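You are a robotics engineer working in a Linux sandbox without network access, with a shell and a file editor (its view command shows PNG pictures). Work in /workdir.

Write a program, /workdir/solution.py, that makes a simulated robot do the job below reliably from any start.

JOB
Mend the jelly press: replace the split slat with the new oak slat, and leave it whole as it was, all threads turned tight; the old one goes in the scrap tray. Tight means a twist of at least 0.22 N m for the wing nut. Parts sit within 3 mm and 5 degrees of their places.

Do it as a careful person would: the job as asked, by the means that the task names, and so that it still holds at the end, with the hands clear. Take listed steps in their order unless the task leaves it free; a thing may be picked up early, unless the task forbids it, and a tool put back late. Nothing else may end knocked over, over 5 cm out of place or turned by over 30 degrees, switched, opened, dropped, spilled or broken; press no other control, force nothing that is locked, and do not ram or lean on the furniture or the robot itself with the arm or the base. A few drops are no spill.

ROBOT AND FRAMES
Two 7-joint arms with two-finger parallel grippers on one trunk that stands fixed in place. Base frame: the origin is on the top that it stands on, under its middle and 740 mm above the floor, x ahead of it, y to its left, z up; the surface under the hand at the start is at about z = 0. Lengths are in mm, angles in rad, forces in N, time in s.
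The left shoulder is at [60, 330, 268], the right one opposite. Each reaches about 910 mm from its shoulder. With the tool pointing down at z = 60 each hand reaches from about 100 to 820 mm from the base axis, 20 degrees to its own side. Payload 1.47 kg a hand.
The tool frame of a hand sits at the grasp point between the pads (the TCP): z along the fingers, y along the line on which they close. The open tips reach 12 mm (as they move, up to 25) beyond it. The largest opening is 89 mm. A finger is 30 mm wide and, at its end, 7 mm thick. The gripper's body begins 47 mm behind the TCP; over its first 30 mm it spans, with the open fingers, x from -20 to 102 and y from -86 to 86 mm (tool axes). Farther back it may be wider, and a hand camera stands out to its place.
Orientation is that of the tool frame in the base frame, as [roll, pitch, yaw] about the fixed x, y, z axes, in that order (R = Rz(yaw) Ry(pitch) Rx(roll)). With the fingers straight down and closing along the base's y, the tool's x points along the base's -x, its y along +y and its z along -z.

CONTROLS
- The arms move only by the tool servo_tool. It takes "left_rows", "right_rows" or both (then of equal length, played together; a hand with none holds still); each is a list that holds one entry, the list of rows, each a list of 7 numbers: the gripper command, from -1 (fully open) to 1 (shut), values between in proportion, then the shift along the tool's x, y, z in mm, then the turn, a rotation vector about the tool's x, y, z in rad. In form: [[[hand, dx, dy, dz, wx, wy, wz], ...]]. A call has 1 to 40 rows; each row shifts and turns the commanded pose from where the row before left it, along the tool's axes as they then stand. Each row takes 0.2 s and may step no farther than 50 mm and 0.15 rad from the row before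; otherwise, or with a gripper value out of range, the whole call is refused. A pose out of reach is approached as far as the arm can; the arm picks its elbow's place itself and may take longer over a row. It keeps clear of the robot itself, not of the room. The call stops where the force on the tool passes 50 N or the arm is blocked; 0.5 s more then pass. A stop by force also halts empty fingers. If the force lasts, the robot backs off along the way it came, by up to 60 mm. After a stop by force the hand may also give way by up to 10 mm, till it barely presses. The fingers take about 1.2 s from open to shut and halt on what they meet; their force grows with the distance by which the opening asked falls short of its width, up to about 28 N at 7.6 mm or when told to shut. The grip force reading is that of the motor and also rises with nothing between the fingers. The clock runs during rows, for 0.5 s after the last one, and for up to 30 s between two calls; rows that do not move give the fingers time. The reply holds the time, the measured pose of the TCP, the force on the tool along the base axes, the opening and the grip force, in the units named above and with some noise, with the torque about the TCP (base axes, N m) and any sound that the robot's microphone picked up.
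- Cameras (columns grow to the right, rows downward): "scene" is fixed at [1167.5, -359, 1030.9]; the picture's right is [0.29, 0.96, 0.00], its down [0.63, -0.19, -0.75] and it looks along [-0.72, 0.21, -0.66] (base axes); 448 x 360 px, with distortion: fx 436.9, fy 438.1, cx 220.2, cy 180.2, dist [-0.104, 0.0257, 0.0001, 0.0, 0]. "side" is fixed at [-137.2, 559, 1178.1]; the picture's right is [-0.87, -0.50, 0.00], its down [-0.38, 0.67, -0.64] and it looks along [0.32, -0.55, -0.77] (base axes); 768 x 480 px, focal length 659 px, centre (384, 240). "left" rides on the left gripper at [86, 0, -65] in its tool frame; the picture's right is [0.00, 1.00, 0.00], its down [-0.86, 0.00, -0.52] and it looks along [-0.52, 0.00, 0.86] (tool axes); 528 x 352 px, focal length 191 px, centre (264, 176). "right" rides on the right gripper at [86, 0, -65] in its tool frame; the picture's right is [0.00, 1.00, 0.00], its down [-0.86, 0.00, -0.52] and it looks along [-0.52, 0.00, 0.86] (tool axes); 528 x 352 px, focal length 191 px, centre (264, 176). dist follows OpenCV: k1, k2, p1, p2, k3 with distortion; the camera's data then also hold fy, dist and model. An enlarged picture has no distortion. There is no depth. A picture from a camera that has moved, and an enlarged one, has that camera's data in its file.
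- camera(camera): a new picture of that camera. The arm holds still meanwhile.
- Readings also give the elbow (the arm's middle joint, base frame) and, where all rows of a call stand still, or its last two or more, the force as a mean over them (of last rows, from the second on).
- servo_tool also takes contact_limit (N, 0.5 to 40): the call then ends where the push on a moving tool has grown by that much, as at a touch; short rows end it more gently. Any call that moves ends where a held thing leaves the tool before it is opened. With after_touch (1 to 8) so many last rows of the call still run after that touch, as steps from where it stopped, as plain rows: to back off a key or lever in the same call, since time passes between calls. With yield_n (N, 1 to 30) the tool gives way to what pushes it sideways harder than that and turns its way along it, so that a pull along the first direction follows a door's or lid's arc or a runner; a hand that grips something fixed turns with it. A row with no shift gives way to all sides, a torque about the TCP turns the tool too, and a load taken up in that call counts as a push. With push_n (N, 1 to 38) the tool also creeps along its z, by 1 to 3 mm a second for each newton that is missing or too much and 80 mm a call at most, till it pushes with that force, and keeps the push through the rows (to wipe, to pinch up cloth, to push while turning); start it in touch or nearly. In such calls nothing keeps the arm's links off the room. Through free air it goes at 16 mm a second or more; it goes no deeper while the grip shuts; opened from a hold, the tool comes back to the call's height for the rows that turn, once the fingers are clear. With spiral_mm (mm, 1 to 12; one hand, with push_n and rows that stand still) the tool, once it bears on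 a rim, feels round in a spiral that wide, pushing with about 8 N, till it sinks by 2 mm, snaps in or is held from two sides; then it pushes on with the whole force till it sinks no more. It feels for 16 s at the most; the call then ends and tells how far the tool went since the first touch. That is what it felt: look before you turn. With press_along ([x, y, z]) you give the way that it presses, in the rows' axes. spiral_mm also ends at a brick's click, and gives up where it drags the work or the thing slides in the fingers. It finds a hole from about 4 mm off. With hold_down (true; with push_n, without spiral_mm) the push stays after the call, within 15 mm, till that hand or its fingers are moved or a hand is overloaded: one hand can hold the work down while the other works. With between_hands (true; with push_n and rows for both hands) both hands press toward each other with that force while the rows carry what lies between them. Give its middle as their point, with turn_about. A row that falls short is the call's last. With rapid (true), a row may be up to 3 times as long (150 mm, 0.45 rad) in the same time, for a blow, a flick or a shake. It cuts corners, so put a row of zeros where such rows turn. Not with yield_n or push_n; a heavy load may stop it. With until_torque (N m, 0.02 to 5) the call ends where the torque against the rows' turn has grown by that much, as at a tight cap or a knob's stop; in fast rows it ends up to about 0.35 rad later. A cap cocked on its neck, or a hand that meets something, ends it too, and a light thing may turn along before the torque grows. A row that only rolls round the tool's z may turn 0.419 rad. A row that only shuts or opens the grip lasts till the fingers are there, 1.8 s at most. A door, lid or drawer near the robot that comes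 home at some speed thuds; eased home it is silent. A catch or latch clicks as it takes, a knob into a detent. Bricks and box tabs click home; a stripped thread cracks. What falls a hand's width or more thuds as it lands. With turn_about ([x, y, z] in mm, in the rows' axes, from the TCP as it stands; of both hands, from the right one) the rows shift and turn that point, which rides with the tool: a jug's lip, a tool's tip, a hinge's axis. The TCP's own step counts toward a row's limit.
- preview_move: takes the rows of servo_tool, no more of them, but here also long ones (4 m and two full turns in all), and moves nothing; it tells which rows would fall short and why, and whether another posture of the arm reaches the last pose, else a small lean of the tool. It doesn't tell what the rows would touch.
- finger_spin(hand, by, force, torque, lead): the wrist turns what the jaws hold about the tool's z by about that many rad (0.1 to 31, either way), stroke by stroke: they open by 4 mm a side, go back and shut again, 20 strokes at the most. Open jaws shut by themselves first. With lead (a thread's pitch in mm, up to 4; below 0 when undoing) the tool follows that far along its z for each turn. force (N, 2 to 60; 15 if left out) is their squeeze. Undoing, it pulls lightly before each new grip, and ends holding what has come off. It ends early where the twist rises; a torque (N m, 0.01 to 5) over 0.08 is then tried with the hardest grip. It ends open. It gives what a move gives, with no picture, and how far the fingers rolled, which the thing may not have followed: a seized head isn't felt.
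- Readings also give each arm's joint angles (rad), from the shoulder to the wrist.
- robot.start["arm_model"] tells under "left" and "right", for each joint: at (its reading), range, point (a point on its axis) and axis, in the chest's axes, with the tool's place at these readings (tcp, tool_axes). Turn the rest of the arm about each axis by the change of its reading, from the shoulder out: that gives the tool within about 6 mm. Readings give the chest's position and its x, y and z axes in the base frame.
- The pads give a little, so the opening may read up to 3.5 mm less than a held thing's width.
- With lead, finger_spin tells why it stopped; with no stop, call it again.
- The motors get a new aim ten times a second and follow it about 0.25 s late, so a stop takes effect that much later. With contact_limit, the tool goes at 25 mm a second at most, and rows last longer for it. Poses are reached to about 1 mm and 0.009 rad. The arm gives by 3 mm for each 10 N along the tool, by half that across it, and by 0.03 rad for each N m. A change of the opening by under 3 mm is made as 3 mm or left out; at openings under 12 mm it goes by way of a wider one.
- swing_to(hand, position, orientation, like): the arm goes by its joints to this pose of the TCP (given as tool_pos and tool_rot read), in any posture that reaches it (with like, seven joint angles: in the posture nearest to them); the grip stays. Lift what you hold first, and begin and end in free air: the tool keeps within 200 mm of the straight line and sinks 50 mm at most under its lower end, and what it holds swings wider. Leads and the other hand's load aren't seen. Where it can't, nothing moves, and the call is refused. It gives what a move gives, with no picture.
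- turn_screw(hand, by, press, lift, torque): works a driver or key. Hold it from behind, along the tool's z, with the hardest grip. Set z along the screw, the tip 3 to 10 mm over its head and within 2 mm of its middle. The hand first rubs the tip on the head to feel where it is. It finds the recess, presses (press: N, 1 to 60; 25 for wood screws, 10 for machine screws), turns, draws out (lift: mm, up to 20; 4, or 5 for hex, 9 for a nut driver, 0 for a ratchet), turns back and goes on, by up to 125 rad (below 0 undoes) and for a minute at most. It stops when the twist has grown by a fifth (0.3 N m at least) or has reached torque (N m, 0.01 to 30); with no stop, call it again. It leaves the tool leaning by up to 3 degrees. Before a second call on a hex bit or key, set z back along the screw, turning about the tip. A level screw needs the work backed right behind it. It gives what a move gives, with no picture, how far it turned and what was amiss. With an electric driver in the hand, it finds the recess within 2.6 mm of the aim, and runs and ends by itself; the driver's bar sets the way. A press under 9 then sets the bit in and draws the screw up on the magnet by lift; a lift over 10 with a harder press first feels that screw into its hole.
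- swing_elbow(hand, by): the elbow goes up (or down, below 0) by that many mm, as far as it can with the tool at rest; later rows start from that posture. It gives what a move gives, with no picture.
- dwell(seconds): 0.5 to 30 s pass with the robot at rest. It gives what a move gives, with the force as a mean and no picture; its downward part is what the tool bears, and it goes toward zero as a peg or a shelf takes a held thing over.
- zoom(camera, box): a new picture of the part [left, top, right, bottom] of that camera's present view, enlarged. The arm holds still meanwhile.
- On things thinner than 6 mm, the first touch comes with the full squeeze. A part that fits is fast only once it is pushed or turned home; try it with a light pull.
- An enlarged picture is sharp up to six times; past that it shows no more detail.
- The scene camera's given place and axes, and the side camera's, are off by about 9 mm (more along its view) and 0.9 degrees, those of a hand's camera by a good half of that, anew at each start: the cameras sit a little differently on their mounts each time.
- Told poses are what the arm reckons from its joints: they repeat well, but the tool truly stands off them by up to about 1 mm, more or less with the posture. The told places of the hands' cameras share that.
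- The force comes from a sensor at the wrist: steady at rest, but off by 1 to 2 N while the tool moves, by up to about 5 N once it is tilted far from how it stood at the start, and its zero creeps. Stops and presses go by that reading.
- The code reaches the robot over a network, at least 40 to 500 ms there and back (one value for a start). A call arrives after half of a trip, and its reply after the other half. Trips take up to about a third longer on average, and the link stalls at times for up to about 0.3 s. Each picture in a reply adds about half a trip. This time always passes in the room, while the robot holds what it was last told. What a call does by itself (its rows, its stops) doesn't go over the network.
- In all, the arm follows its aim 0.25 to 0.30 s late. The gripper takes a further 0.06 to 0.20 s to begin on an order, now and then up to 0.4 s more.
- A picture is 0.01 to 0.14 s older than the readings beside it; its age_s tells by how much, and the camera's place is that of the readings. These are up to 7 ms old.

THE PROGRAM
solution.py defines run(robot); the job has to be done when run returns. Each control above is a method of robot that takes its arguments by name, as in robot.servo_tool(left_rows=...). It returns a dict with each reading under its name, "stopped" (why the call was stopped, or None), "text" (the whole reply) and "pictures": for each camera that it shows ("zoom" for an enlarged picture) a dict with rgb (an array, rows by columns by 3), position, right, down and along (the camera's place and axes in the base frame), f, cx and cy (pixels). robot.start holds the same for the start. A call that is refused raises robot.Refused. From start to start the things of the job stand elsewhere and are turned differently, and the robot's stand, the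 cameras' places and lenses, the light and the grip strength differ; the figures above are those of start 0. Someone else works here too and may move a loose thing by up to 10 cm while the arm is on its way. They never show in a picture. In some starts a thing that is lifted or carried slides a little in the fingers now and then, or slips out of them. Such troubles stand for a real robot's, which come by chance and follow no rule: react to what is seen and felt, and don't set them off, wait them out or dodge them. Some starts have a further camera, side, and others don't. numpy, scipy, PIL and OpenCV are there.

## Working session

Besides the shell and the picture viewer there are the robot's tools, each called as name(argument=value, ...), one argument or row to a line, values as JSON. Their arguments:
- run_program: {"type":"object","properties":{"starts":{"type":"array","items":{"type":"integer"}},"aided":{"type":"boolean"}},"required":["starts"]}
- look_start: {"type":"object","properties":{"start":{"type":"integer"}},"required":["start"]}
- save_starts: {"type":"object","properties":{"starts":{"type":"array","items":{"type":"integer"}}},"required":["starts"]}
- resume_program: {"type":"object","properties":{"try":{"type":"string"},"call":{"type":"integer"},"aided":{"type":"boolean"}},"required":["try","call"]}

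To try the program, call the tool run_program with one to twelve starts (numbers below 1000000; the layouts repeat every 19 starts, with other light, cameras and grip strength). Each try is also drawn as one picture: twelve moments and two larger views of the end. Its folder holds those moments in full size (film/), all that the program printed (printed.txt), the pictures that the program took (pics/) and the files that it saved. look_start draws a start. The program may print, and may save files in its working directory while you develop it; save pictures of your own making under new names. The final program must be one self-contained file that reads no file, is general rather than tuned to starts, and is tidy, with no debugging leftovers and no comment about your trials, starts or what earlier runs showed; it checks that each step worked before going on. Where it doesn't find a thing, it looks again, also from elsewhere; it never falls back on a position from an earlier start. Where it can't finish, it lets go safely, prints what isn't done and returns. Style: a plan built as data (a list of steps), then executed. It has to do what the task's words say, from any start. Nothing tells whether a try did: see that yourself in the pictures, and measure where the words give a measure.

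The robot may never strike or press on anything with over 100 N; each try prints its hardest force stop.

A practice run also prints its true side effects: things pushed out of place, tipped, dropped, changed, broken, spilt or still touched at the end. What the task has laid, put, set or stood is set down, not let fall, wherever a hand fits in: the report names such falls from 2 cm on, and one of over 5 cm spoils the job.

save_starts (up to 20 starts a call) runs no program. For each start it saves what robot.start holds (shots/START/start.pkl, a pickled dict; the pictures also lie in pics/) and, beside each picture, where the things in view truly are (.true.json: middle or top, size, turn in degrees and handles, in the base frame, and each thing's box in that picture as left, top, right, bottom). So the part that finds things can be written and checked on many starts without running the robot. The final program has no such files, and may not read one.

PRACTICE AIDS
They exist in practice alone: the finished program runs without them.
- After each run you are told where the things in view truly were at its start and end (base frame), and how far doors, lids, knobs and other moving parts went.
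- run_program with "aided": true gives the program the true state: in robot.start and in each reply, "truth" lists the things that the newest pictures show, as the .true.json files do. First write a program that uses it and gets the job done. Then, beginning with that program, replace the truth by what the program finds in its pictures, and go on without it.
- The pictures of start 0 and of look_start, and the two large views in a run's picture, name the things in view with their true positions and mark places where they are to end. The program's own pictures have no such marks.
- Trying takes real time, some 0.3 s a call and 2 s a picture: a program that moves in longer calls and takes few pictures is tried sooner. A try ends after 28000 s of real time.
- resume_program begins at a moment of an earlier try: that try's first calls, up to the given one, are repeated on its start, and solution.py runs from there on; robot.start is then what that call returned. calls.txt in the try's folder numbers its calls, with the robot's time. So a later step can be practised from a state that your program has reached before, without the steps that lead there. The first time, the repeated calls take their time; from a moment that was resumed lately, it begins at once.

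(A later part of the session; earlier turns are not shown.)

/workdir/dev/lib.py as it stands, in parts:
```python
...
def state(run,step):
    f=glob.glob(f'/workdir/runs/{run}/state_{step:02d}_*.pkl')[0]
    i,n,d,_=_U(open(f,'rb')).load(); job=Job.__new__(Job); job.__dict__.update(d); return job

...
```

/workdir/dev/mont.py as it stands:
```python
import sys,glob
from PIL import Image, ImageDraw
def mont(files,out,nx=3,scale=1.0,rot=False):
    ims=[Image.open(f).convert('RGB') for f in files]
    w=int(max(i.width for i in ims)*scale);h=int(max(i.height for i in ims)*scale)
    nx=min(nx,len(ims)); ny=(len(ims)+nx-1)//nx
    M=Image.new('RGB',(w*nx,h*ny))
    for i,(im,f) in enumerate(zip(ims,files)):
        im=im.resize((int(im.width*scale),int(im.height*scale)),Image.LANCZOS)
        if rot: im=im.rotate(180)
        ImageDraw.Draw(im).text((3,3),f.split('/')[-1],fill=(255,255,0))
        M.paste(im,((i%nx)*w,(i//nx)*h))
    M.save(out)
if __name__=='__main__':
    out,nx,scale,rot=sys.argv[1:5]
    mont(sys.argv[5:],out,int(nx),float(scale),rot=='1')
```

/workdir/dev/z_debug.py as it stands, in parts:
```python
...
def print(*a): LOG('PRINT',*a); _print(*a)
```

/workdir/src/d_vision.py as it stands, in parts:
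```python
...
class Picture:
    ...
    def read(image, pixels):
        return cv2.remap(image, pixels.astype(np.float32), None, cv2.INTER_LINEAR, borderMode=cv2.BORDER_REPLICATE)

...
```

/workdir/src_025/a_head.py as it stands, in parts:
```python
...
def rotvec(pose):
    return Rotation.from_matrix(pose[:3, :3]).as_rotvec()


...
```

run_program(
  starts=[50,51,52,53,54,55],
  aided=true,
)

```text
start 50: the program ran to its end; ended at 120 s after 44 calls; force stops 0; side effects: none; picture: runs/028_start50/film.png
truly, at the start (base frame, mm): jelly press base middle [275.0, 24.0, 109.0], turned -76.0 degrees; oak slat middle [271.0, -263.0, 52.0], turned -85.0 degrees; oak slat middle [246.0, -11.0, 68.0], turned -40.0 degrees; oak slat middle [272.0, -22.0, 68.0], turned -4.0 degrees; oak slat middle [318.0, 7.0, 68.0], turned 68.0 degrees; oak slat middle [320.0, 35.0, 68.0], turned 104.0 degrees; oak slat middle [305.0, 59.0, 68.0], turned 140.0 degrees; oak slat middle [278.0, 70.0, 68.0], turned 176.0 degrees; oak slat middle [251.0, 63.0, 68.0], turned -148.0 degrees; oak slat middle [232.0, 41.0, 68.0], turned -112.0 degrees; cage hoop middle [275.0, 24.0, 104.0], turned -76.0 degrees; filling collar middle [275.0, 24.0, 123.0], turned -76.0 degrees; press yoke middle [275.0, 24.0, 183.0], turned -76.0 degrees; wing nut middle [254.0, 108.0, 202.0], turned -76.0 degrees; wing nut middle [296.0, -60.0, 202.0], turned -76.0 degrees; split slat middle [230.0, 13.0, 68.0], turned -76.0 degrees
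truly, at the end (base frame, mm): jelly press base middle [275.0, 24.0, 109.0], turned -76.0 degrees; oak slat middle [271.0, -263.0, 52.0], turned -85.0 degrees; oak slat middle [272.0, -22.0, 68.0], turned -4.0 degrees; oak slat middle [318.0, 7.0, 68.0], turned 68.0 degrees; oak slat middle [320.0, 35.0, 68.0], turned 104.0 degrees; oak slat middle [305.0, 59.0, 68.0], turned 140.0 degrees; oak slat middle [278.0, 70.0, 68.0], turned 176.0 degrees; oak slat middle [251.0, 63.0, 68.0], turned -148.0 degrees; oak slat middle [232.0, 41.0, 68.0], turned -112.0 degrees; cage hoop middle [275.0, 24.0, 104.0], turned -76.0 degrees; filling collar middle [275.0, 24.0, 123.0], turned -76.0 degrees; press yoke middle [275.0, 24.0, 183.0], turned -76.0 degrees; wing nut middle [254.0, 108.0, 202.0], turned -76.0 degrees; wing nut middle [296.0, -60.0, 202.0], turned -76.0 degrees; split slat middle [230.0, 13.0, 68.0], turned -76.0 degrees; scrap tray inside top [372.0, -231.0, 16.0], turned 154.0 degrees
Stopped: the press was not found. Not done: find the press; find the scrap tray; find the new slat; trial 0; trial 1; trial 2; trial 3; trial 4; trial 5

start 51: the program ran to its end; ended at 634 s after 259 calls; force stops 0; side effects: none; picture: runs/028_start51/film.png
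truly, at the start (base frame, mm): jelly press base middle [316.0, 100.0, 109.0], turned -94.0 degrees; oak slat middle [274.0, -272.0, 52.0], turned -93.0 degrees; oak slat middle [277.0, 75.0, 68.0], turned -58.0 degrees; oak slat middle [299.0, 57.0, 68.0], turned -22.0 degrees; oak slat middle [327.0, 55.0, 68.0], turned 14.0 degrees; oak slat middle [351.0, 70.0, 68.0], turned 50.0 degrees; oak slat middle [362.0, 97.0, 68.0], turned 86.0 degrees; oak slat middle [355.0, 124.0, 68.0], turned 122.0 degrees; oak slat middle [305.0, 145.0, 68.0], turned -166.0 degrees; oak slat middle [281.0, 129.0, 68.0], turned -130.0 degrees; cage hoop middle [316.0, 100.0, 104.0], turned -94.0 degrees; filling collar middle [316.0, 100.0, 123.0], turned -94.0 degrees; press yoke middle [316.0, 100.0, 183.0], turned -94.0 degrees; wing nut middle [322.0, 187.0, 202.0], turned -94.0 degrees; wing nut middle [310.0, 13.0, 202.0], turned -94.0 degrees; split slat middle [270.0, 103.0, 68.0], turned -94.0 degrees
truly, at the end (base frame, mm): jelly press base middle [316.0, 99.0, 109.0], turned -94.0 degrees; oak slat middle [274.0, -272.0, 52.0], turned -93.0 degrees; oak slat middle [277.0, 75.0, 68.0], turned -58.0 degrees; oak slat middle [299.0, 57.0, 68.0], turned -22.0 degrees; oak slat middle [327.0, 55.0, 68.0], turned 14.0 degrees; oak slat middle [351.0, 70.0, 68.0], turned 50.0 degrees; oak slat middle [362.0, 96.0, 68.0], turned 86.0 degrees; oak slat middle [355.0, 124.0, 68.0], turned 122.0 degrees; oak slat middle [305.0, 144.0, 68.0], turned -166.0 degrees; oak slat middle [281.0, 129.0, 68.0], turned -130.0 degrees; cage hoop middle [316.0, 99.0, 104.0], turned -94.0 degrees; filling collar middle [316.0, 99.0, 123.0], turned -94.0 degrees; press yoke middle [316.0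, 99.0, 183.0], turned -94.0 degrees; wing nut middle [322.0, 186.0, 202.0], turned -94.0 degrees; wing nut middle [210.0, -135.0, 17.0], turned 153.0 degrees; split slat middle [270.0, 103.0, 68.0], turned -94.0 degrees
second wing nut: it slipped out of the fingers
second wing nut: something stood in the way
second wing nut: the second wing nut was not where it had been
second wing nut: the hand cannot get at the second wing nut
second wing nut: the arm was held up on its way
second wing nut: the hand cannot get at the second wing nut
Stopped: the second wing nut could not be brought. Not done: trial 0; trial 1; trial 2; trial 3; trial 4; trial 5

start 52: the program ran to its end; ended at 448 s after 227 calls; force stops 0; side effects: none; picture: runs/028_start52/film.png
truly, at the start (base frame, mm): jelly press base middle [306.0, 51.0, 109.0], turned -82.0 degrees; oak slat middle [273.0, -217.0, 52.0], turned -88.0 degrees; oak slat middle [273.0, 18.0, 68.0], turned -46.0 degrees; oak slat middle [298.0, 5.0, 68.0], turned -10.0 degrees; oak slat middle [326.0, 9.0, 68.0], turned 26.0 degrees; oak slat middle [347.0, 29.0, 68.0], turned 62.0 degrees; oak slat middle [351.0, 57.0, 68.0], turned 98.0 degrees; oak slat middle [339.0, 83.0, 68.0], turned 134.0 degrees; oak slat middle [313.0, 96.0, 68.0], turned 170.0 degrees; oak slat middle [285.0, 92.0, 68.0], turned -154.0 degrees; oak slat middle [265.0, 72.0, 68.0], turned -118.0 degrees; cage hoop middle [306.0, 51.0, 104.0], turned -82.0 degrees; filling collar middle [306.0, 51.0, 123.0], turned -82.0 degrees; press yoke middle [306.0, 51.0, 183.0], turned -82.0 degrees; wing nut middle [293.0, 137.0, 202.0], turned -82.0 degrees; wing nut middle [319.0, -36.0, 202.0], turned -82.0 degrees
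truly, at the end (base frame, mm): jelly press base middle [306.0, 51.0, 109.0], turned -82.0 degrees; oak slat middle [299.0, -184.0, 16.0], turned 23.0 degrees; oak slat middle [273.0, 18.0, 68.0], turned -46.0 degrees; oak slat middle [298.0, 5.0, 68.0], turned -10.0 degrees; oak slat middle [326.0, 9.0, 68.0], turned 26.0 degrees; oak slat middle [347.0, 29.0, 68.0], turned 62.0 degrees; oak slat middle [351.0, 57.0, 68.0], turned 98.0 degrees; oak slat middle [339.0, 83.0, 68.0], turned 134.0 degrees; oak slat middle [313.0, 96.0, 68.0], turned 170.0 degrees; oak slat middle [285.0, 92.0, 68.0], turned -154.0 degrees; oak slat middle [265.0, 72.0, 68.0], turned -118.0 degrees; cage hoop middle [306.0, 51.0, 104.0], turned -82.0 degrees; filling collar middle [306.0, 51.0, 123.0], turned -82.0 degrees; press yoke middle [306.0, 51.0, 183.0], turned -82.0 degrees; wing nut middle [293.0, 137.0, 202.0], turned -82.0 degrees; wing nut middle [319.0, -36.0, 202.0], turned -82.0 degrees
new slat: it slipped out of the fingers
new slat: the fingers met something beside the new slat
new slat: it slipped out of the fingers
new slat: the fingers met something beside the new slat
new slat: the fingers met something beside the new slat
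new slat: the fingers met something beside the new slat
new slat: the fingers met something beside the new slat
new slat: the fingers met something beside the new slat
Stopped: the new slat could not be brought. Not done: trial 1; trial 2; trial 3; trial 4; trial 5

start 53: the program ran to its end; ended at 423 s after 209 calls; force stops 0; side effects: none; picture: runs/028_start53/film.png
truly, at the start (base frame, mm): jelly press base middle [318.0, 62.0, 109.0], turned -143.0 degrees; oak slat middle [244.0, -305.0, 52.0], turned -91.0 degrees; oak slat middle [274.0, 76.0, 68.0], turned -107.0 degrees; oak slat middle [274.0, 47.0, 68.0], turned -71.0 degrees; oak slat middle [291.0, 24.0, 68.0], turned -35.0 degrees; oak slat middle [319.0, 16.0, 68.0], turned 1.0 degrees; oak slat middle [345.0, 25.0, 68.0], turned 37.0 degrees; oak slat middle [361.0, 77.0, 68.0], turned 109.0 degrees; oak slat middle [344.0, 100.0, 68.0], turned 145.0 degrees; oak slat middle [317.0, 108.0, 68.0], turned -179.0 degrees; cage hoop middle [318.0, 62.0, 104.0], turned -143.0 degrees; filling collar middle [318.0, 62.0, 123.0], turned -143.0 degrees; press yoke middle [318.0, 62.0, 183.0], turned -143.0 degrees; wing nut middle [387.0, 114.0, 202.0], turned -143.0 degrees; wing nut middle [248.0, 10.0, 202.0], turned -143.0 degrees; split slat middle [290.0, 99.0, 68.0], turned -143.0 degrees
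truly, at the end (base frame, mm): jelly press base middle [318.0, 62.0, 109.0], turned -143.0 degrees; oak slat middle [244.0, -305.0, 52.0], turned -91.0 degrees; oak slat middle [274.0, 47.0, 68.0], turned -71.0 degrees; oak slat middle [291.0, 25.0, 68.0], turned -35.0 degrees; oak slat middle [319.0, 16.0, 68.0], turned 1.0 degrees; oak slat middle [345.0, 25.0, 68.0], turned 37.0 degrees; oak slat middle [362.0, 49.0, 68.0], turned 73.0 degrees; oak slat middle [361.0, 77.0, 68.0], turned 109.0 degrees; cage hoop middle [318.0, 62.0, 104.0], turned -143.0 degrees; filling collar middle [318.0, 62.0, 123.0], turned -143.0 degrees; press yoke middle [318.0, 62.0, 183.0], turned -143.0 degrees; wing nut middle [387.0, 115.0, 202.0], turned -143.0 degrees; wing nut middle [509.0, -169.0, 8.0], turned 61.0 degrees; scrap tray inside top [354.0, -291.0, 16.0], turned -92.0 degrees; press leaflet middle [567.0, -396.0, 133.0], turned -93.0 degrees; scrap tray middle [354.0, -291.0, 25.0], turned -92.0 degrees
second wing nut: it slipped out of the fingers
second wing nut: something stood in the way
second wing nut: something stood in the way
second wing nut: something stood in the way
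second wing nut: something stood in the way
second wing nut: something stood in the way
Stopped: the second wing nut could not be brought. Not done: trial 0; trial 1; trial 2; trial 3; trial 4; trial 5

start 54: the program ran to its end; ended at 394 s after 215 calls; force stops 0; side effects: none; picture: runs/028_start54/film.png
truly, at the start (base frame, mm): jelly press base middle [391.0, -127.0, 109.0], turned -101.0 degrees; oak slat middle [328.0, -351.0, 52.0], turned -90.0 degrees; oak slat middle [350.0, -146.0, 68.0], turned -65.0 degrees; oak slat middle [369.0, -167.0, 68.0], turned -29.0 degrees; oak slat middle [423.0, -161.0, 68.0], turned 43.0 degrees; oak slat middle [436.0, -136.0, 68.0], turned 79.0 degrees; oak slat middle [433.0, -107.0, 68.0], turned 115.0 degrees; oak slat middle [414.0, -87.0, 68.0], turned 151.0 degrees; oak slat middle [386.0, -81.0, 68.0], turned -173.0 degrees; oak slat middle [360.0, -93.0, 68.0], turned -137.0 degrees; cage hoop middle [391.0, -127.0, 104.0], turned -101.0 degrees; filling collar middle [391.0, -127.0, 123.0], turned -101.0 degrees; press yoke middle [391.0, -127.0, 183.0], turned -101.0 degrees; wing nut middle [408.0, -41.0, 202.0], turned -101.0 degrees; wing nut middle [374.0, -212.0, 202.0], turned -101.0 degrees; split slat middle [346.0, -118.0, 68.0], turned -101.0 degrees
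truly, at the end (base frame, mm): jelly press base middle [391.0, -127.0, 109.0], turned -101.0 degrees; oak slat middle [328.0, -352.0, 52.0], turned -90.0 degrees; oak slat middle [349.0, -147.0, 68.0], turned -65.0 degrees; oak slat middle [369.0, -167.0, 68.0], turned -29.0 degrees; oak slat middle [396.0, -173.0, 68.0], turned 7.0 degrees; oak slat middle [422.0, -161.0, 68.0], turned 43.0 degrees; oak slat middle [436.0, -136.0, 68.0], turned 79.0 degrees; oak slat middle [433.0, -108.0, 68.0], turned 115.0 degrees; oak slat middle [414.0, -87.0, 68.0], turned 151.0 degrees; oak slat middle [386.0, -82.0, 68.0], turned -173.0 degrees; oak slat middle [360.0, -94.0, 68.0], turned -137.0 degrees; cage hoop middle [391.0, -127.0, 104.0], turned -101.0 degrees; filling collar middle [391.0, -127.0, 123.0], turned -101.0 degrees; press yoke middle [391.0, -127.0, 183.0], turned -101.0 degrees; wing nut middle [408.0, -42.0, 202.0], turned -101.0 degrees; wing nut middle [278.0, -285.0, 20.0], turned -95.0 degrees
second wing nut: it slipped out of the fingers
second wing nut: the hand cannot get at the second wing nut
second wing nut: the hand cannot get at the second wing nut
second wing nut: the hand cannot get at the second wing nut
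second wing nut: the hand cannot get at the second wing nut
second wing nut: the hand cannot get at the second wing nut
Stopped: the second wing nut could not be brought. Not done: trial 0; trial 1; trial 2; trial 3; trial 4; trial 5

start 55: the program ran to its end; ended at 524 s after 202 calls; force stops 0; side effects: none; picture: runs/028_start55/film.png
truly, at the start (base frame, mm): jelly press base middle [299.0, 126.0, 109.0], turned -114.0 degrees; oak slat middle [203.0, -156.0, 52.0], turned -93.0 degrees; oak slat middle [254.0, 116.0, 68.0], turned -78.0 degrees; oak slat middle [269.0, 92.0, 68.0], turned -42.0 degrees; oak slat middle [295.0, 80.0, 68.0], turned -6.0 degrees; oak slat middle [323.0, 86.0, 68.0], turned 30.0 degrees; oak slat middle [341.0, 108.0, 68.0], turned 66.0 degrees; oak slat middle [344.0, 136.0, 68.0], turned 102.0 degrees; oak slat middle [304.0, 172.0, 68.0], turned 174.0 degrees; oak slat middle [276.0, 166.0, 68.0], turned -150.0 degrees; cage hoop middle [299.0, 126.0, 104.0], turned -114.0 degrees; filling collar middle [299.0, 126.0, 123.0], turned -114.0 degrees; press yoke middle [299.0, 126.0, 183.0], turned -114.0 degrees; wing nut middle [334.0, 206.0, 202.0], turned -114.0 degrees; wing nut middle [264.0, 46.0, 202.0], turned -114.0 degrees; split slat middle [257.0, 145.0, 68.0], turned -114.0 degrees
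truly, at the end (base frame, mm): jelly press base middle [300.0, 126.0, 109.0], turned -114.0 degrees; oak slat middle [204.0, -156.0, 52.0], turned -93.0 degrees; oak slat middle [255.0, 116.0, 68.0], turned -78.0 degrees; oak slat middle [269.0, 92.0, 68.0], turned -42.0 degrees; oak slat middle [295.0, 80.0, 68.0], turned -6.0 degrees; oak slat middle [323.0, 86.0, 68.0], turned 30.0 degrees; oak slat middle [342.0, 107.0, 68.0], turned 66.0 degrees; oak slat middle [344.0, 136.0, 68.0], turned 102.0 degrees; oak slat middle [304.0, 172.0, 68.0], turned 174.0 degrees; oak slat middle [276.0, 166.0, 68.0], turned -150.0 degrees; cage hoop middle [300.0, 126.0, 104.0], turned -114.0 degrees; filling collar middle [300.0, 126.0, 123.0], turned -114.0 degrees; press yoke middle [300.0, 126.0, 183.0], turned -114.0 degrees; wing nut middle [334.0, 206.0, 202.0], turned -114.0 degrees; wing nut middle [346.0, -386.0, 11.0], turned 123.0 degrees; split slat middle [257.0, 144.0, 68.0], turned -114.0 degrees
second wing nut: it slipped out of the fingers
second wing nut: the second wing nut was not where it had been
Stopped: the second wing nut was not found. Not done: trial 0; trial 1; trial 2; trial 3; trial 4; trial 5
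```

```bash
cd /workdir; grep "FIT" runs/028_start50/log.txt | sed 's/  */ /g' | cut -c1-120; python dev/mont.py pics/a.png 3 0.9 0 $(ls runs/028_start50/fit_*.jpg | head -6)
```

```text
 7 FIT survey 0.55/0.42 349 [307.67 -67.84 0. ] y-85.23 t0.00 d 0.5s
 7 FIT search press 0.31/0.23 1482 [269.04 21.83 12. ] y-78.92 t0.00 d 2.5s
 9 FIT calibrate 0.27/0.25 732 [280.81 11.89 11.97] y-77.24 t0.00 d 0.5s
 11 FIT calibrate 0.36/0.30 597 [268.29 29.02 14.34] y-75.76 t0.00 d 0.5s
 13 FIT calibrate 0.29/0.23 722 [277.56 32.66 11.29] y-74.96 t0.00 d 0.3s
 15 FIT calibrate 0.43/0.33 597 [281.52 18.66 15.53] y-75.87 t0.00 d 0.2s
 21 FIT survey 0.70/0.61 274 [318.82 -56.93 0. ] y-84.82 t0.00 d 0.8s
 21 FIT search press 0.34/0.28 1478 [278.2 15.74 12. ] y-75.39 t0.00 d 3.4s
 23 FIT calibrate 0.37/0.29 733 [269.06 16.8 14.17] y-75.72 t0.00 d 0.3s
 25 FIT calibrate 0.44/0.30 579 [268.51 28.81 18.61] y-75.74 t0.00 d 0.3s
 27 FIT calibrate 0.34/0.32 715 [279.54 30.78 14.67] y-75.58 t0.00 d 0.4s
 29 FIT calibrate 0.41/0.35 612 [281.03 18.79 12.16] y-75.89 t0.00 d 0.3s
 35 FIT survey 0.44/0.23 413 [309.96 -53.44 0. ] y-84.37 t0.00 d 0.3s
 35 FIT search press 0.35/0.29 1498 [272.19 34.28 12. ] y-74.70 t0.00 d 2.3s
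 37 FIT calibrate 0.38/0.34 717 [269.54 16.41 14.3 ] y-75.63 t0.00 d 0.3s
 39 FIT calibrate 0.37/0.31 596 [265.6 28.46 14.34] y-77.51 t0.00 d 0.3s
 41 FIT calibrate 0.33/0.28 728 [279.2 30.56 14.04] y-75.68 t0.00 d 0.4s
 43 FIT calibrate 0.43/0.34 584 [281.01 19.04 16.44] y-75.94 t0.00 d 0.3s
```

View /workdir/pics/a.png

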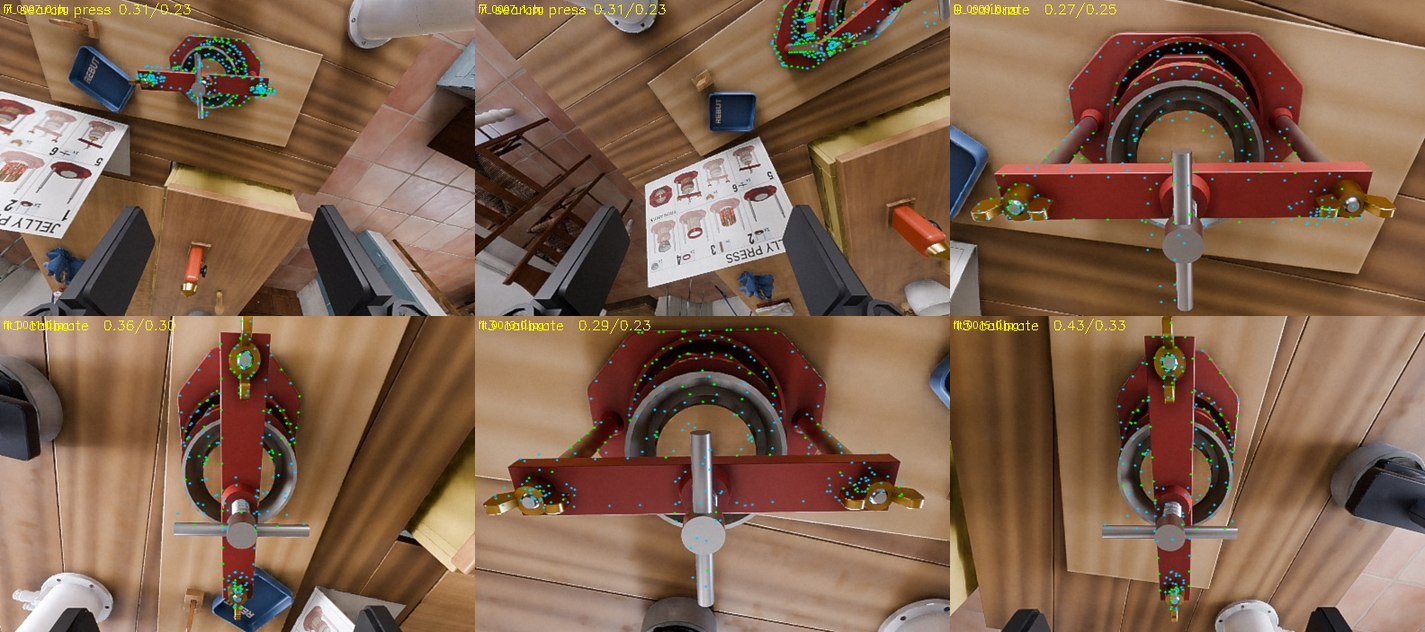

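```bash
cd /workdir && cat > dev/t7.py <<'E'
exec(open('/workdir/dev/lib.py').read())
import sys
for r in sorted(glob.glob('runs/02[2578]_start*')):
    r=r[5:]
    try: M=state(r,1).eyes.mount
    except Exception as e: print(r,type(e).__name__); continue
    print(r[4:],M[:3,3].round(1),np.degrees(rotvec(M)).round(2),end=' | ')
E
python dev/t7.py | fold -w 220; ls runs/028_start50/pics | head -24 | tr '\n' ' '
```

```text
start19 [7.  0.2 8.7] [-0.17 -0.41  0.28] | start20 [ 1.  -0.4 -6. ] [0.3  0.23 0.13] | start21 [ 1.8  6.  -7.5] [0.36 0.2  0.51] | start25 [-2.5  0.5 -8.3] [ 0.24  0.46 -0.51] | start26 [-3.6  3.7  6.3] [ 0.57  0.01 -0.
54] | start28 [ 4.3  0.6 -5.5] [ 0.11  0.03 -0.2 ] | start29 [1.  4.9 5.3] [ 0.47  0.07 -0.22] | start30 [ 3.2 -0.8  7.5] [-0.44  0.22 -0.03] | start34 [ 3.4  0.2 -8.2] [-0.16  0.14  0.17] | start35 [ 0.1 -1.7  1.3] [0.1
  0.14 0.18] | start36 [-6.9 -1.7  5.1] [-0.1  -0.01 -0.2 ] | start37 [-1.3 -3.3  8.4] [-0.04  0.16  0.01] | start2 [ 4.9 -0.4 -2.6] [-0.23  0.02  0.23] | start21 [ 1.7  6.  -7.5] [0.38 0.21 0.5 ] | start25 [-2.   0.7 -8
.2] [ 0.25  0.36 -0.33] | start31 [-4.1 -3.7 -9.9] [-0.34  0.36 -0.25] | start32 [ 1.6 -2.3 -1.3] [-0.    0.27  0.04] | start36 [-7.  -1.8  5.1] [-0.12  0.01 -0.26] | start37 [-1.2 -3.4  8.4] [-0.06  0.17 -0.01] | start7
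 [-1.4  0.7 -0.2] [ 0.5  -0.56 -0.4 ] | start39 [ 1.3  2.4 -1.6] [-0.14  0.32 -0.08] | start40 [ 1.9 -1.4  0.2] [-0.5  -0.04  0.  ] | start42 [ 4.6 -7.6  4.1] [ 0.1   0.45 -0.03] | start44 [ 4.6 -3.9 -3.2] [0.43 0.17 0.3
1] | start45 [-4.9 -4.4  7.4] [-0.04  0.16 -0.5 ] | start47 [ 5.  -0.7  7.8] [0.56 0.22 0.24] | start48 [ 1.8  1.9 -2.9] [-0.23 -0.14  0.16] | start49 [ 4.2  0.5 -3.4] [-0.06 -0.31  0.48] | 028_start50 IndexError
start51 [ 4.8 -0.5  0.9] [-0.26 -0.22  0.06] | start52 [ 0.3 -9.1  1.5] [ 0.44 -0.13  0.09] | start53 [ 1.1 -0.4 -5.4] [ 0.09 -0.3  -0.27] | start54 [-2.1 -3.4 -9.9] [ 0.43  0.23 -0.03] | start55 [-6.1  4.3 -4.8] [ 0.36 
 0.03 -0.37] | 000_left.json 000_left.png 000_right.json 000_right.png 000_scene.json 000_scene.png 000_side.json 000_side.png 005_right.json 005_right.png 008_right.json 008_right.png 011_zoom.json 011_zoom.png 013_zoom.json 013_zoom.png 016_zoom.json 016_zoom.png 019_zoom.json 019_zoom.png 022_right.json 022_right.png 026_right.json 026_right.png 
```

```bash
cd /workdir && ls && wc -l src/*.py && cat build.sh && cat src/a_head.py src/b_shape.py
```

```text
build.sh
clean_025.py
dev
lay.py
log.txt
pics
resume.sh
runs
shots
solution.py
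src
src_021
src_024
src_025
start0
   91 src/a_head.py
  127 src/b_shape.py
  141 src/c_parts.py
  249 src/d_vision.py
  157 src/e_arm.py
  159 src/f_scene.py
  725 src/g_job.py
 1649 total
#!/bin/bash
cd /workdir; cat src/[a-y]_*.py "$@" > solution.py; python -c "import solution"
"""Mend the jelly press: take it apart, swap the split slat for the new one, build it up again.

The right arm does the work. Parts are found by fitting their edges to pictures from the hand
camera, whose mount is first calibrated on the press. Lengths are in mm, angles in rad.
"""
import contextlib
import copy
import functools
import itertools
from collections import namedtuple

import cv2
import numpy as np
from scipy.spatial import cKDTree
from scipy.spatial.transform import Rotation

deg = np.radians
UP = np.array([0.0, 0.0, 1.0])


class Trouble(Exception):
    """A step did not go as planned."""


class Dropped(Trouble):
    """The held thing has left the fingers."""


class Lost(Exception):
    """A thing is nowhere to be seen, so trying again is of no use."""


# ---------------------------------------------------------------- poses (4 x 4 matrices)

def shift(x=0.0, y=0.0, z=0.0):
    pose = np.eye(4)
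    pose[:3, 3] = x, y, z
    return pose


def turn(x=0.0, y=0.0, z=0.0):
    pose = np.eye(4)
    pose[:3, :3] = Rotation.from_rotvec([x, y, z]).as_matrix()
    return pose


def standing(x, y, z, yaw=0.0):
    return shift(x, y, z) @ turn(z=yaw)


def raised(pose, height):
    return shift(z=height) @ pose


def inverse(pose):
    return np.linalg.inv(pose)


def moved(pose, points):
    return np.asarray(points, float) @ pose[:3, :3].T + pose[:3, 3]


def rotvec(pose):
    return Rotation.from_matrix(pose[:3, :3]).as_rotvec()


def yaw_of(pose):
    return np.arctan2(pose[1, 0], pose[0, 0])


def tilt_of(pose):
    return np.arccos(np.clip(pose[2, 2], -1, 1))


def angle_between(first, second):
    return np.linalg.norm(rotvec(inverse(first) @ second))


def wrap(angle, period=2 * np.pi):
    return (angle + period / 2) % period - period / 2


def unit(vectors):
    return vectors / np.maximum(np.linalg.norm(vectors, axis=-1, keepdims=True), 1e-12)


def span(first, second):
    """Level distance between two poses."""
    return np.linalg.norm(first[:2, 3] - second[:2, 3])


# ---------------------------------------------------------------- shapes
# A solid is a closed stack of rings of points, shaped (rings, points, 3).

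def lathe(*profile, sides=36, x=0.0):
    """The solid swept by a closed (radius, height) profile about an upright axis."""
    angle = (np.arange(sides) + 0.5) * 2 * np.pi / sides
    return np.array([np.c_[x + r * np.cos(angle), r * np.sin(angle), np.full(sides, z)]
                     for r, z in profile])


def rod(radius, low, high, sides=24, x=0.0):
    return lathe((0, low), (radius, low), (radius, high), (0, high), sides=sides, x=x)


def loft(*layers):
    """The solid through (outline, height) layers, from the bottom up."""
    rings = [np.c_[outline, np.full(len(outline), z)] for outline, z in layers]
    caps = [np.tile(ring.mean(0), (len(ring), 1)) for ring in (rings[0], rings[-1])]
    return np.array([caps[0], *rings, caps[1]])


def oblong(half_x, half_y, x=0.0, y=0.0):
    return np.array([[1, -1], [1, 1], [-1, 1], [-1, -1]]) * [half_x, half_y] + [x, y]


def block(half_x, half_y, low, high, x=0.0, y=0.0):
    outline = oblong(half_x, half_y, x, y)
    return loft((outline, low), (outline, high))


def rounded(half_x, half_y, radius, z):
    """One ring: an oblong with round corners."""
    ring = [[cx + radius * np.cos(a), cy + radius * np.sin(a), z]
            for k, (cx, cy) in enumerate(oblong(half_x - radius, half_y - radius))
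            for a in (k - 1 + np.linspace(0, 1, 5)) * np.pi / 2]
    return np.array(ring)


class Shape:
    """A thing's triangles, and points along those of its edges that can show in a picture.

    The plain solids hide what lies behind them, but their own edges are not looked for.
    """

    def __init__(self, solids, plain=(), spacing=3.0):
        triangles, edges = [], [np.empty((0, 12))]
        for index, rings in enumerate([*solids, *plain]):
            beside, above = np.roll(rings, -1, 1), np.roll(rings, -1, 0)
            across = np.roll(beside, -1, 0)
            normal = unit(np.cross(across - rings, above - beside))
            triangles += [np.stack(corners, 2).reshape(-1, 3, 3)
                          for corners in ((rings, beside, across), (rings, across, above))]
            if index < len(solids):
                edges += [np.concatenate([rings, end, normal, np.roll(normal, 1, axis)], 2).reshape(-1, 12)
                          for end, axis in ((beside, 0), (above, 1))]
        triangles = np.concatenate(triangles)
        area = np.cross(triangles[:, 1] - triangles[:, 0], triangles[:, 2] - triangles[:, 0])
        self.triangles = triangles[np.linalg.norm(area, axis=1) > 1e-6]
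        start, end, left, right = np.split(np.concatenate(edges), 4, axis=1)
        length = np.linalg.norm(end - start, axis=1)
        bend = np.sum(left * right, 1)
        real = (length > 0.3) & (bend < 0.9995) & (np.linalg.norm(left, axis=1) * np.linalg.norm(right, axis=1) > 0.5)
        count = np.where(real, np.maximum(1, np.round(length / spacing)), 0).astype(int)
        edge = np.repeat(np.arange(len(count)), count)
        share = (np.arange(len(edge)) - (np.cumsum(count) - count)[edge] + 0.5) / count[edge]
        self.points = start[edge] + (end - start)[edge] * share[:, None]
        self.along = unit(end - start)[edge]
        self.left, self.right, self.sharp = left[edge], right[edge], bend[edge] < 0.87

    @classmethod
    def joined(cls, members):
        """One rigid shape made of (shape, pose) members."""
        whole = cls.__new__(cls)
        for name in ("triangles", "points"):
            setattr(whole, name, np.concatenate([moved(pose, getattr(s, name)) for s, pose in members]))
        for name in ("along", "left", "right"):
            setattr(whole, name, np.concatenate([getattr(s, name) @ pose[:3, :3].T for s, pose in members]))
        whole.sharp = np.concatenate([shape.sharp for shape, _ in members])
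        return whole

    @property
    def middle(self):
        return (self.points.min(0) + self.points.max(0)) / 2

    def resting(self, tilt, spin):
        """The pose in which it is spun and then tilted by these degrees, and lies over the origin."""
        pose = turn(x=deg(tilt)) @ turn(z=deg(spin)) @ shift(*-self.middle)
        return raised(pose, -moved(pose, self.triangles)[..., 2].min())

    def around(self, point, radius):
        """The same shape, with only those edge points that lie near the point."""
        part, near = copy.copy(self), np.linalg.norm(self.points - point, axis=1) < radius
        for name in ("points", "along", "left", "right", "sharp"):
            setattr(part, name, getattr(self, name)[near])
        return part

    def facing(self, eye):
        """Which edge points lie on an outline or a crease, seen from eye (in the shape's frame)."""
        sight = unit(eye - self.points)
        left, right = np.sum(self.left * sight, 1), np.sum(self.right * sight, 1)
        end_on = np.abs(np.sum(self.along * sight, 1)) > 0.97
        return ((left * right < 0) | (self.sharp & (left > 0) & (right > 0))) & ~end_on

    @functools.lru_cache(64)
    def skin(self, count=300):
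        """Points spread evenly over the surface."""
        a, b, c = self.triangles.transpose(1, 0, 2)
        area = np.cumsum(np.linalg.norm(np.cross(b - a, c - a), axis=1))
        pick = np.searchsorted(area, (np.arange(count) + 0.5) * area[-1] / count)
        weights = np.random.default_rng(0).dirichlet(np.ones(3), count)
        return np.einsum("nk,nki->ni", weights, self.triangles[pick])


def in_sight(points, eye, things):
    """Which of the points none of the (shape, pose) things hides from eye."""
    rays = points - eye
    rays = (rays * (1 - 0.8 / np.linalg.norm(rays, axis=1, keepdims=True))).T.astype(np.float32)
    clear = np.ones(len(points), bool)
    for shape, pose in things:
        corners = moved(pose, shape.triangles) - eye
        corners = corners[np.linalg.det(corners) < -1.0]
        for first in range(0, len(corners), 200):
            weights = np.linalg.inv(corners[first:first + 200]).transpose(2, 0, 1).astype(np.float32) @ rays[:, clear]
            clear[clear] = ~((weights.min(0) > -1e-5) & (weights.sum(0) > 1)).any(0)
    return clear
```

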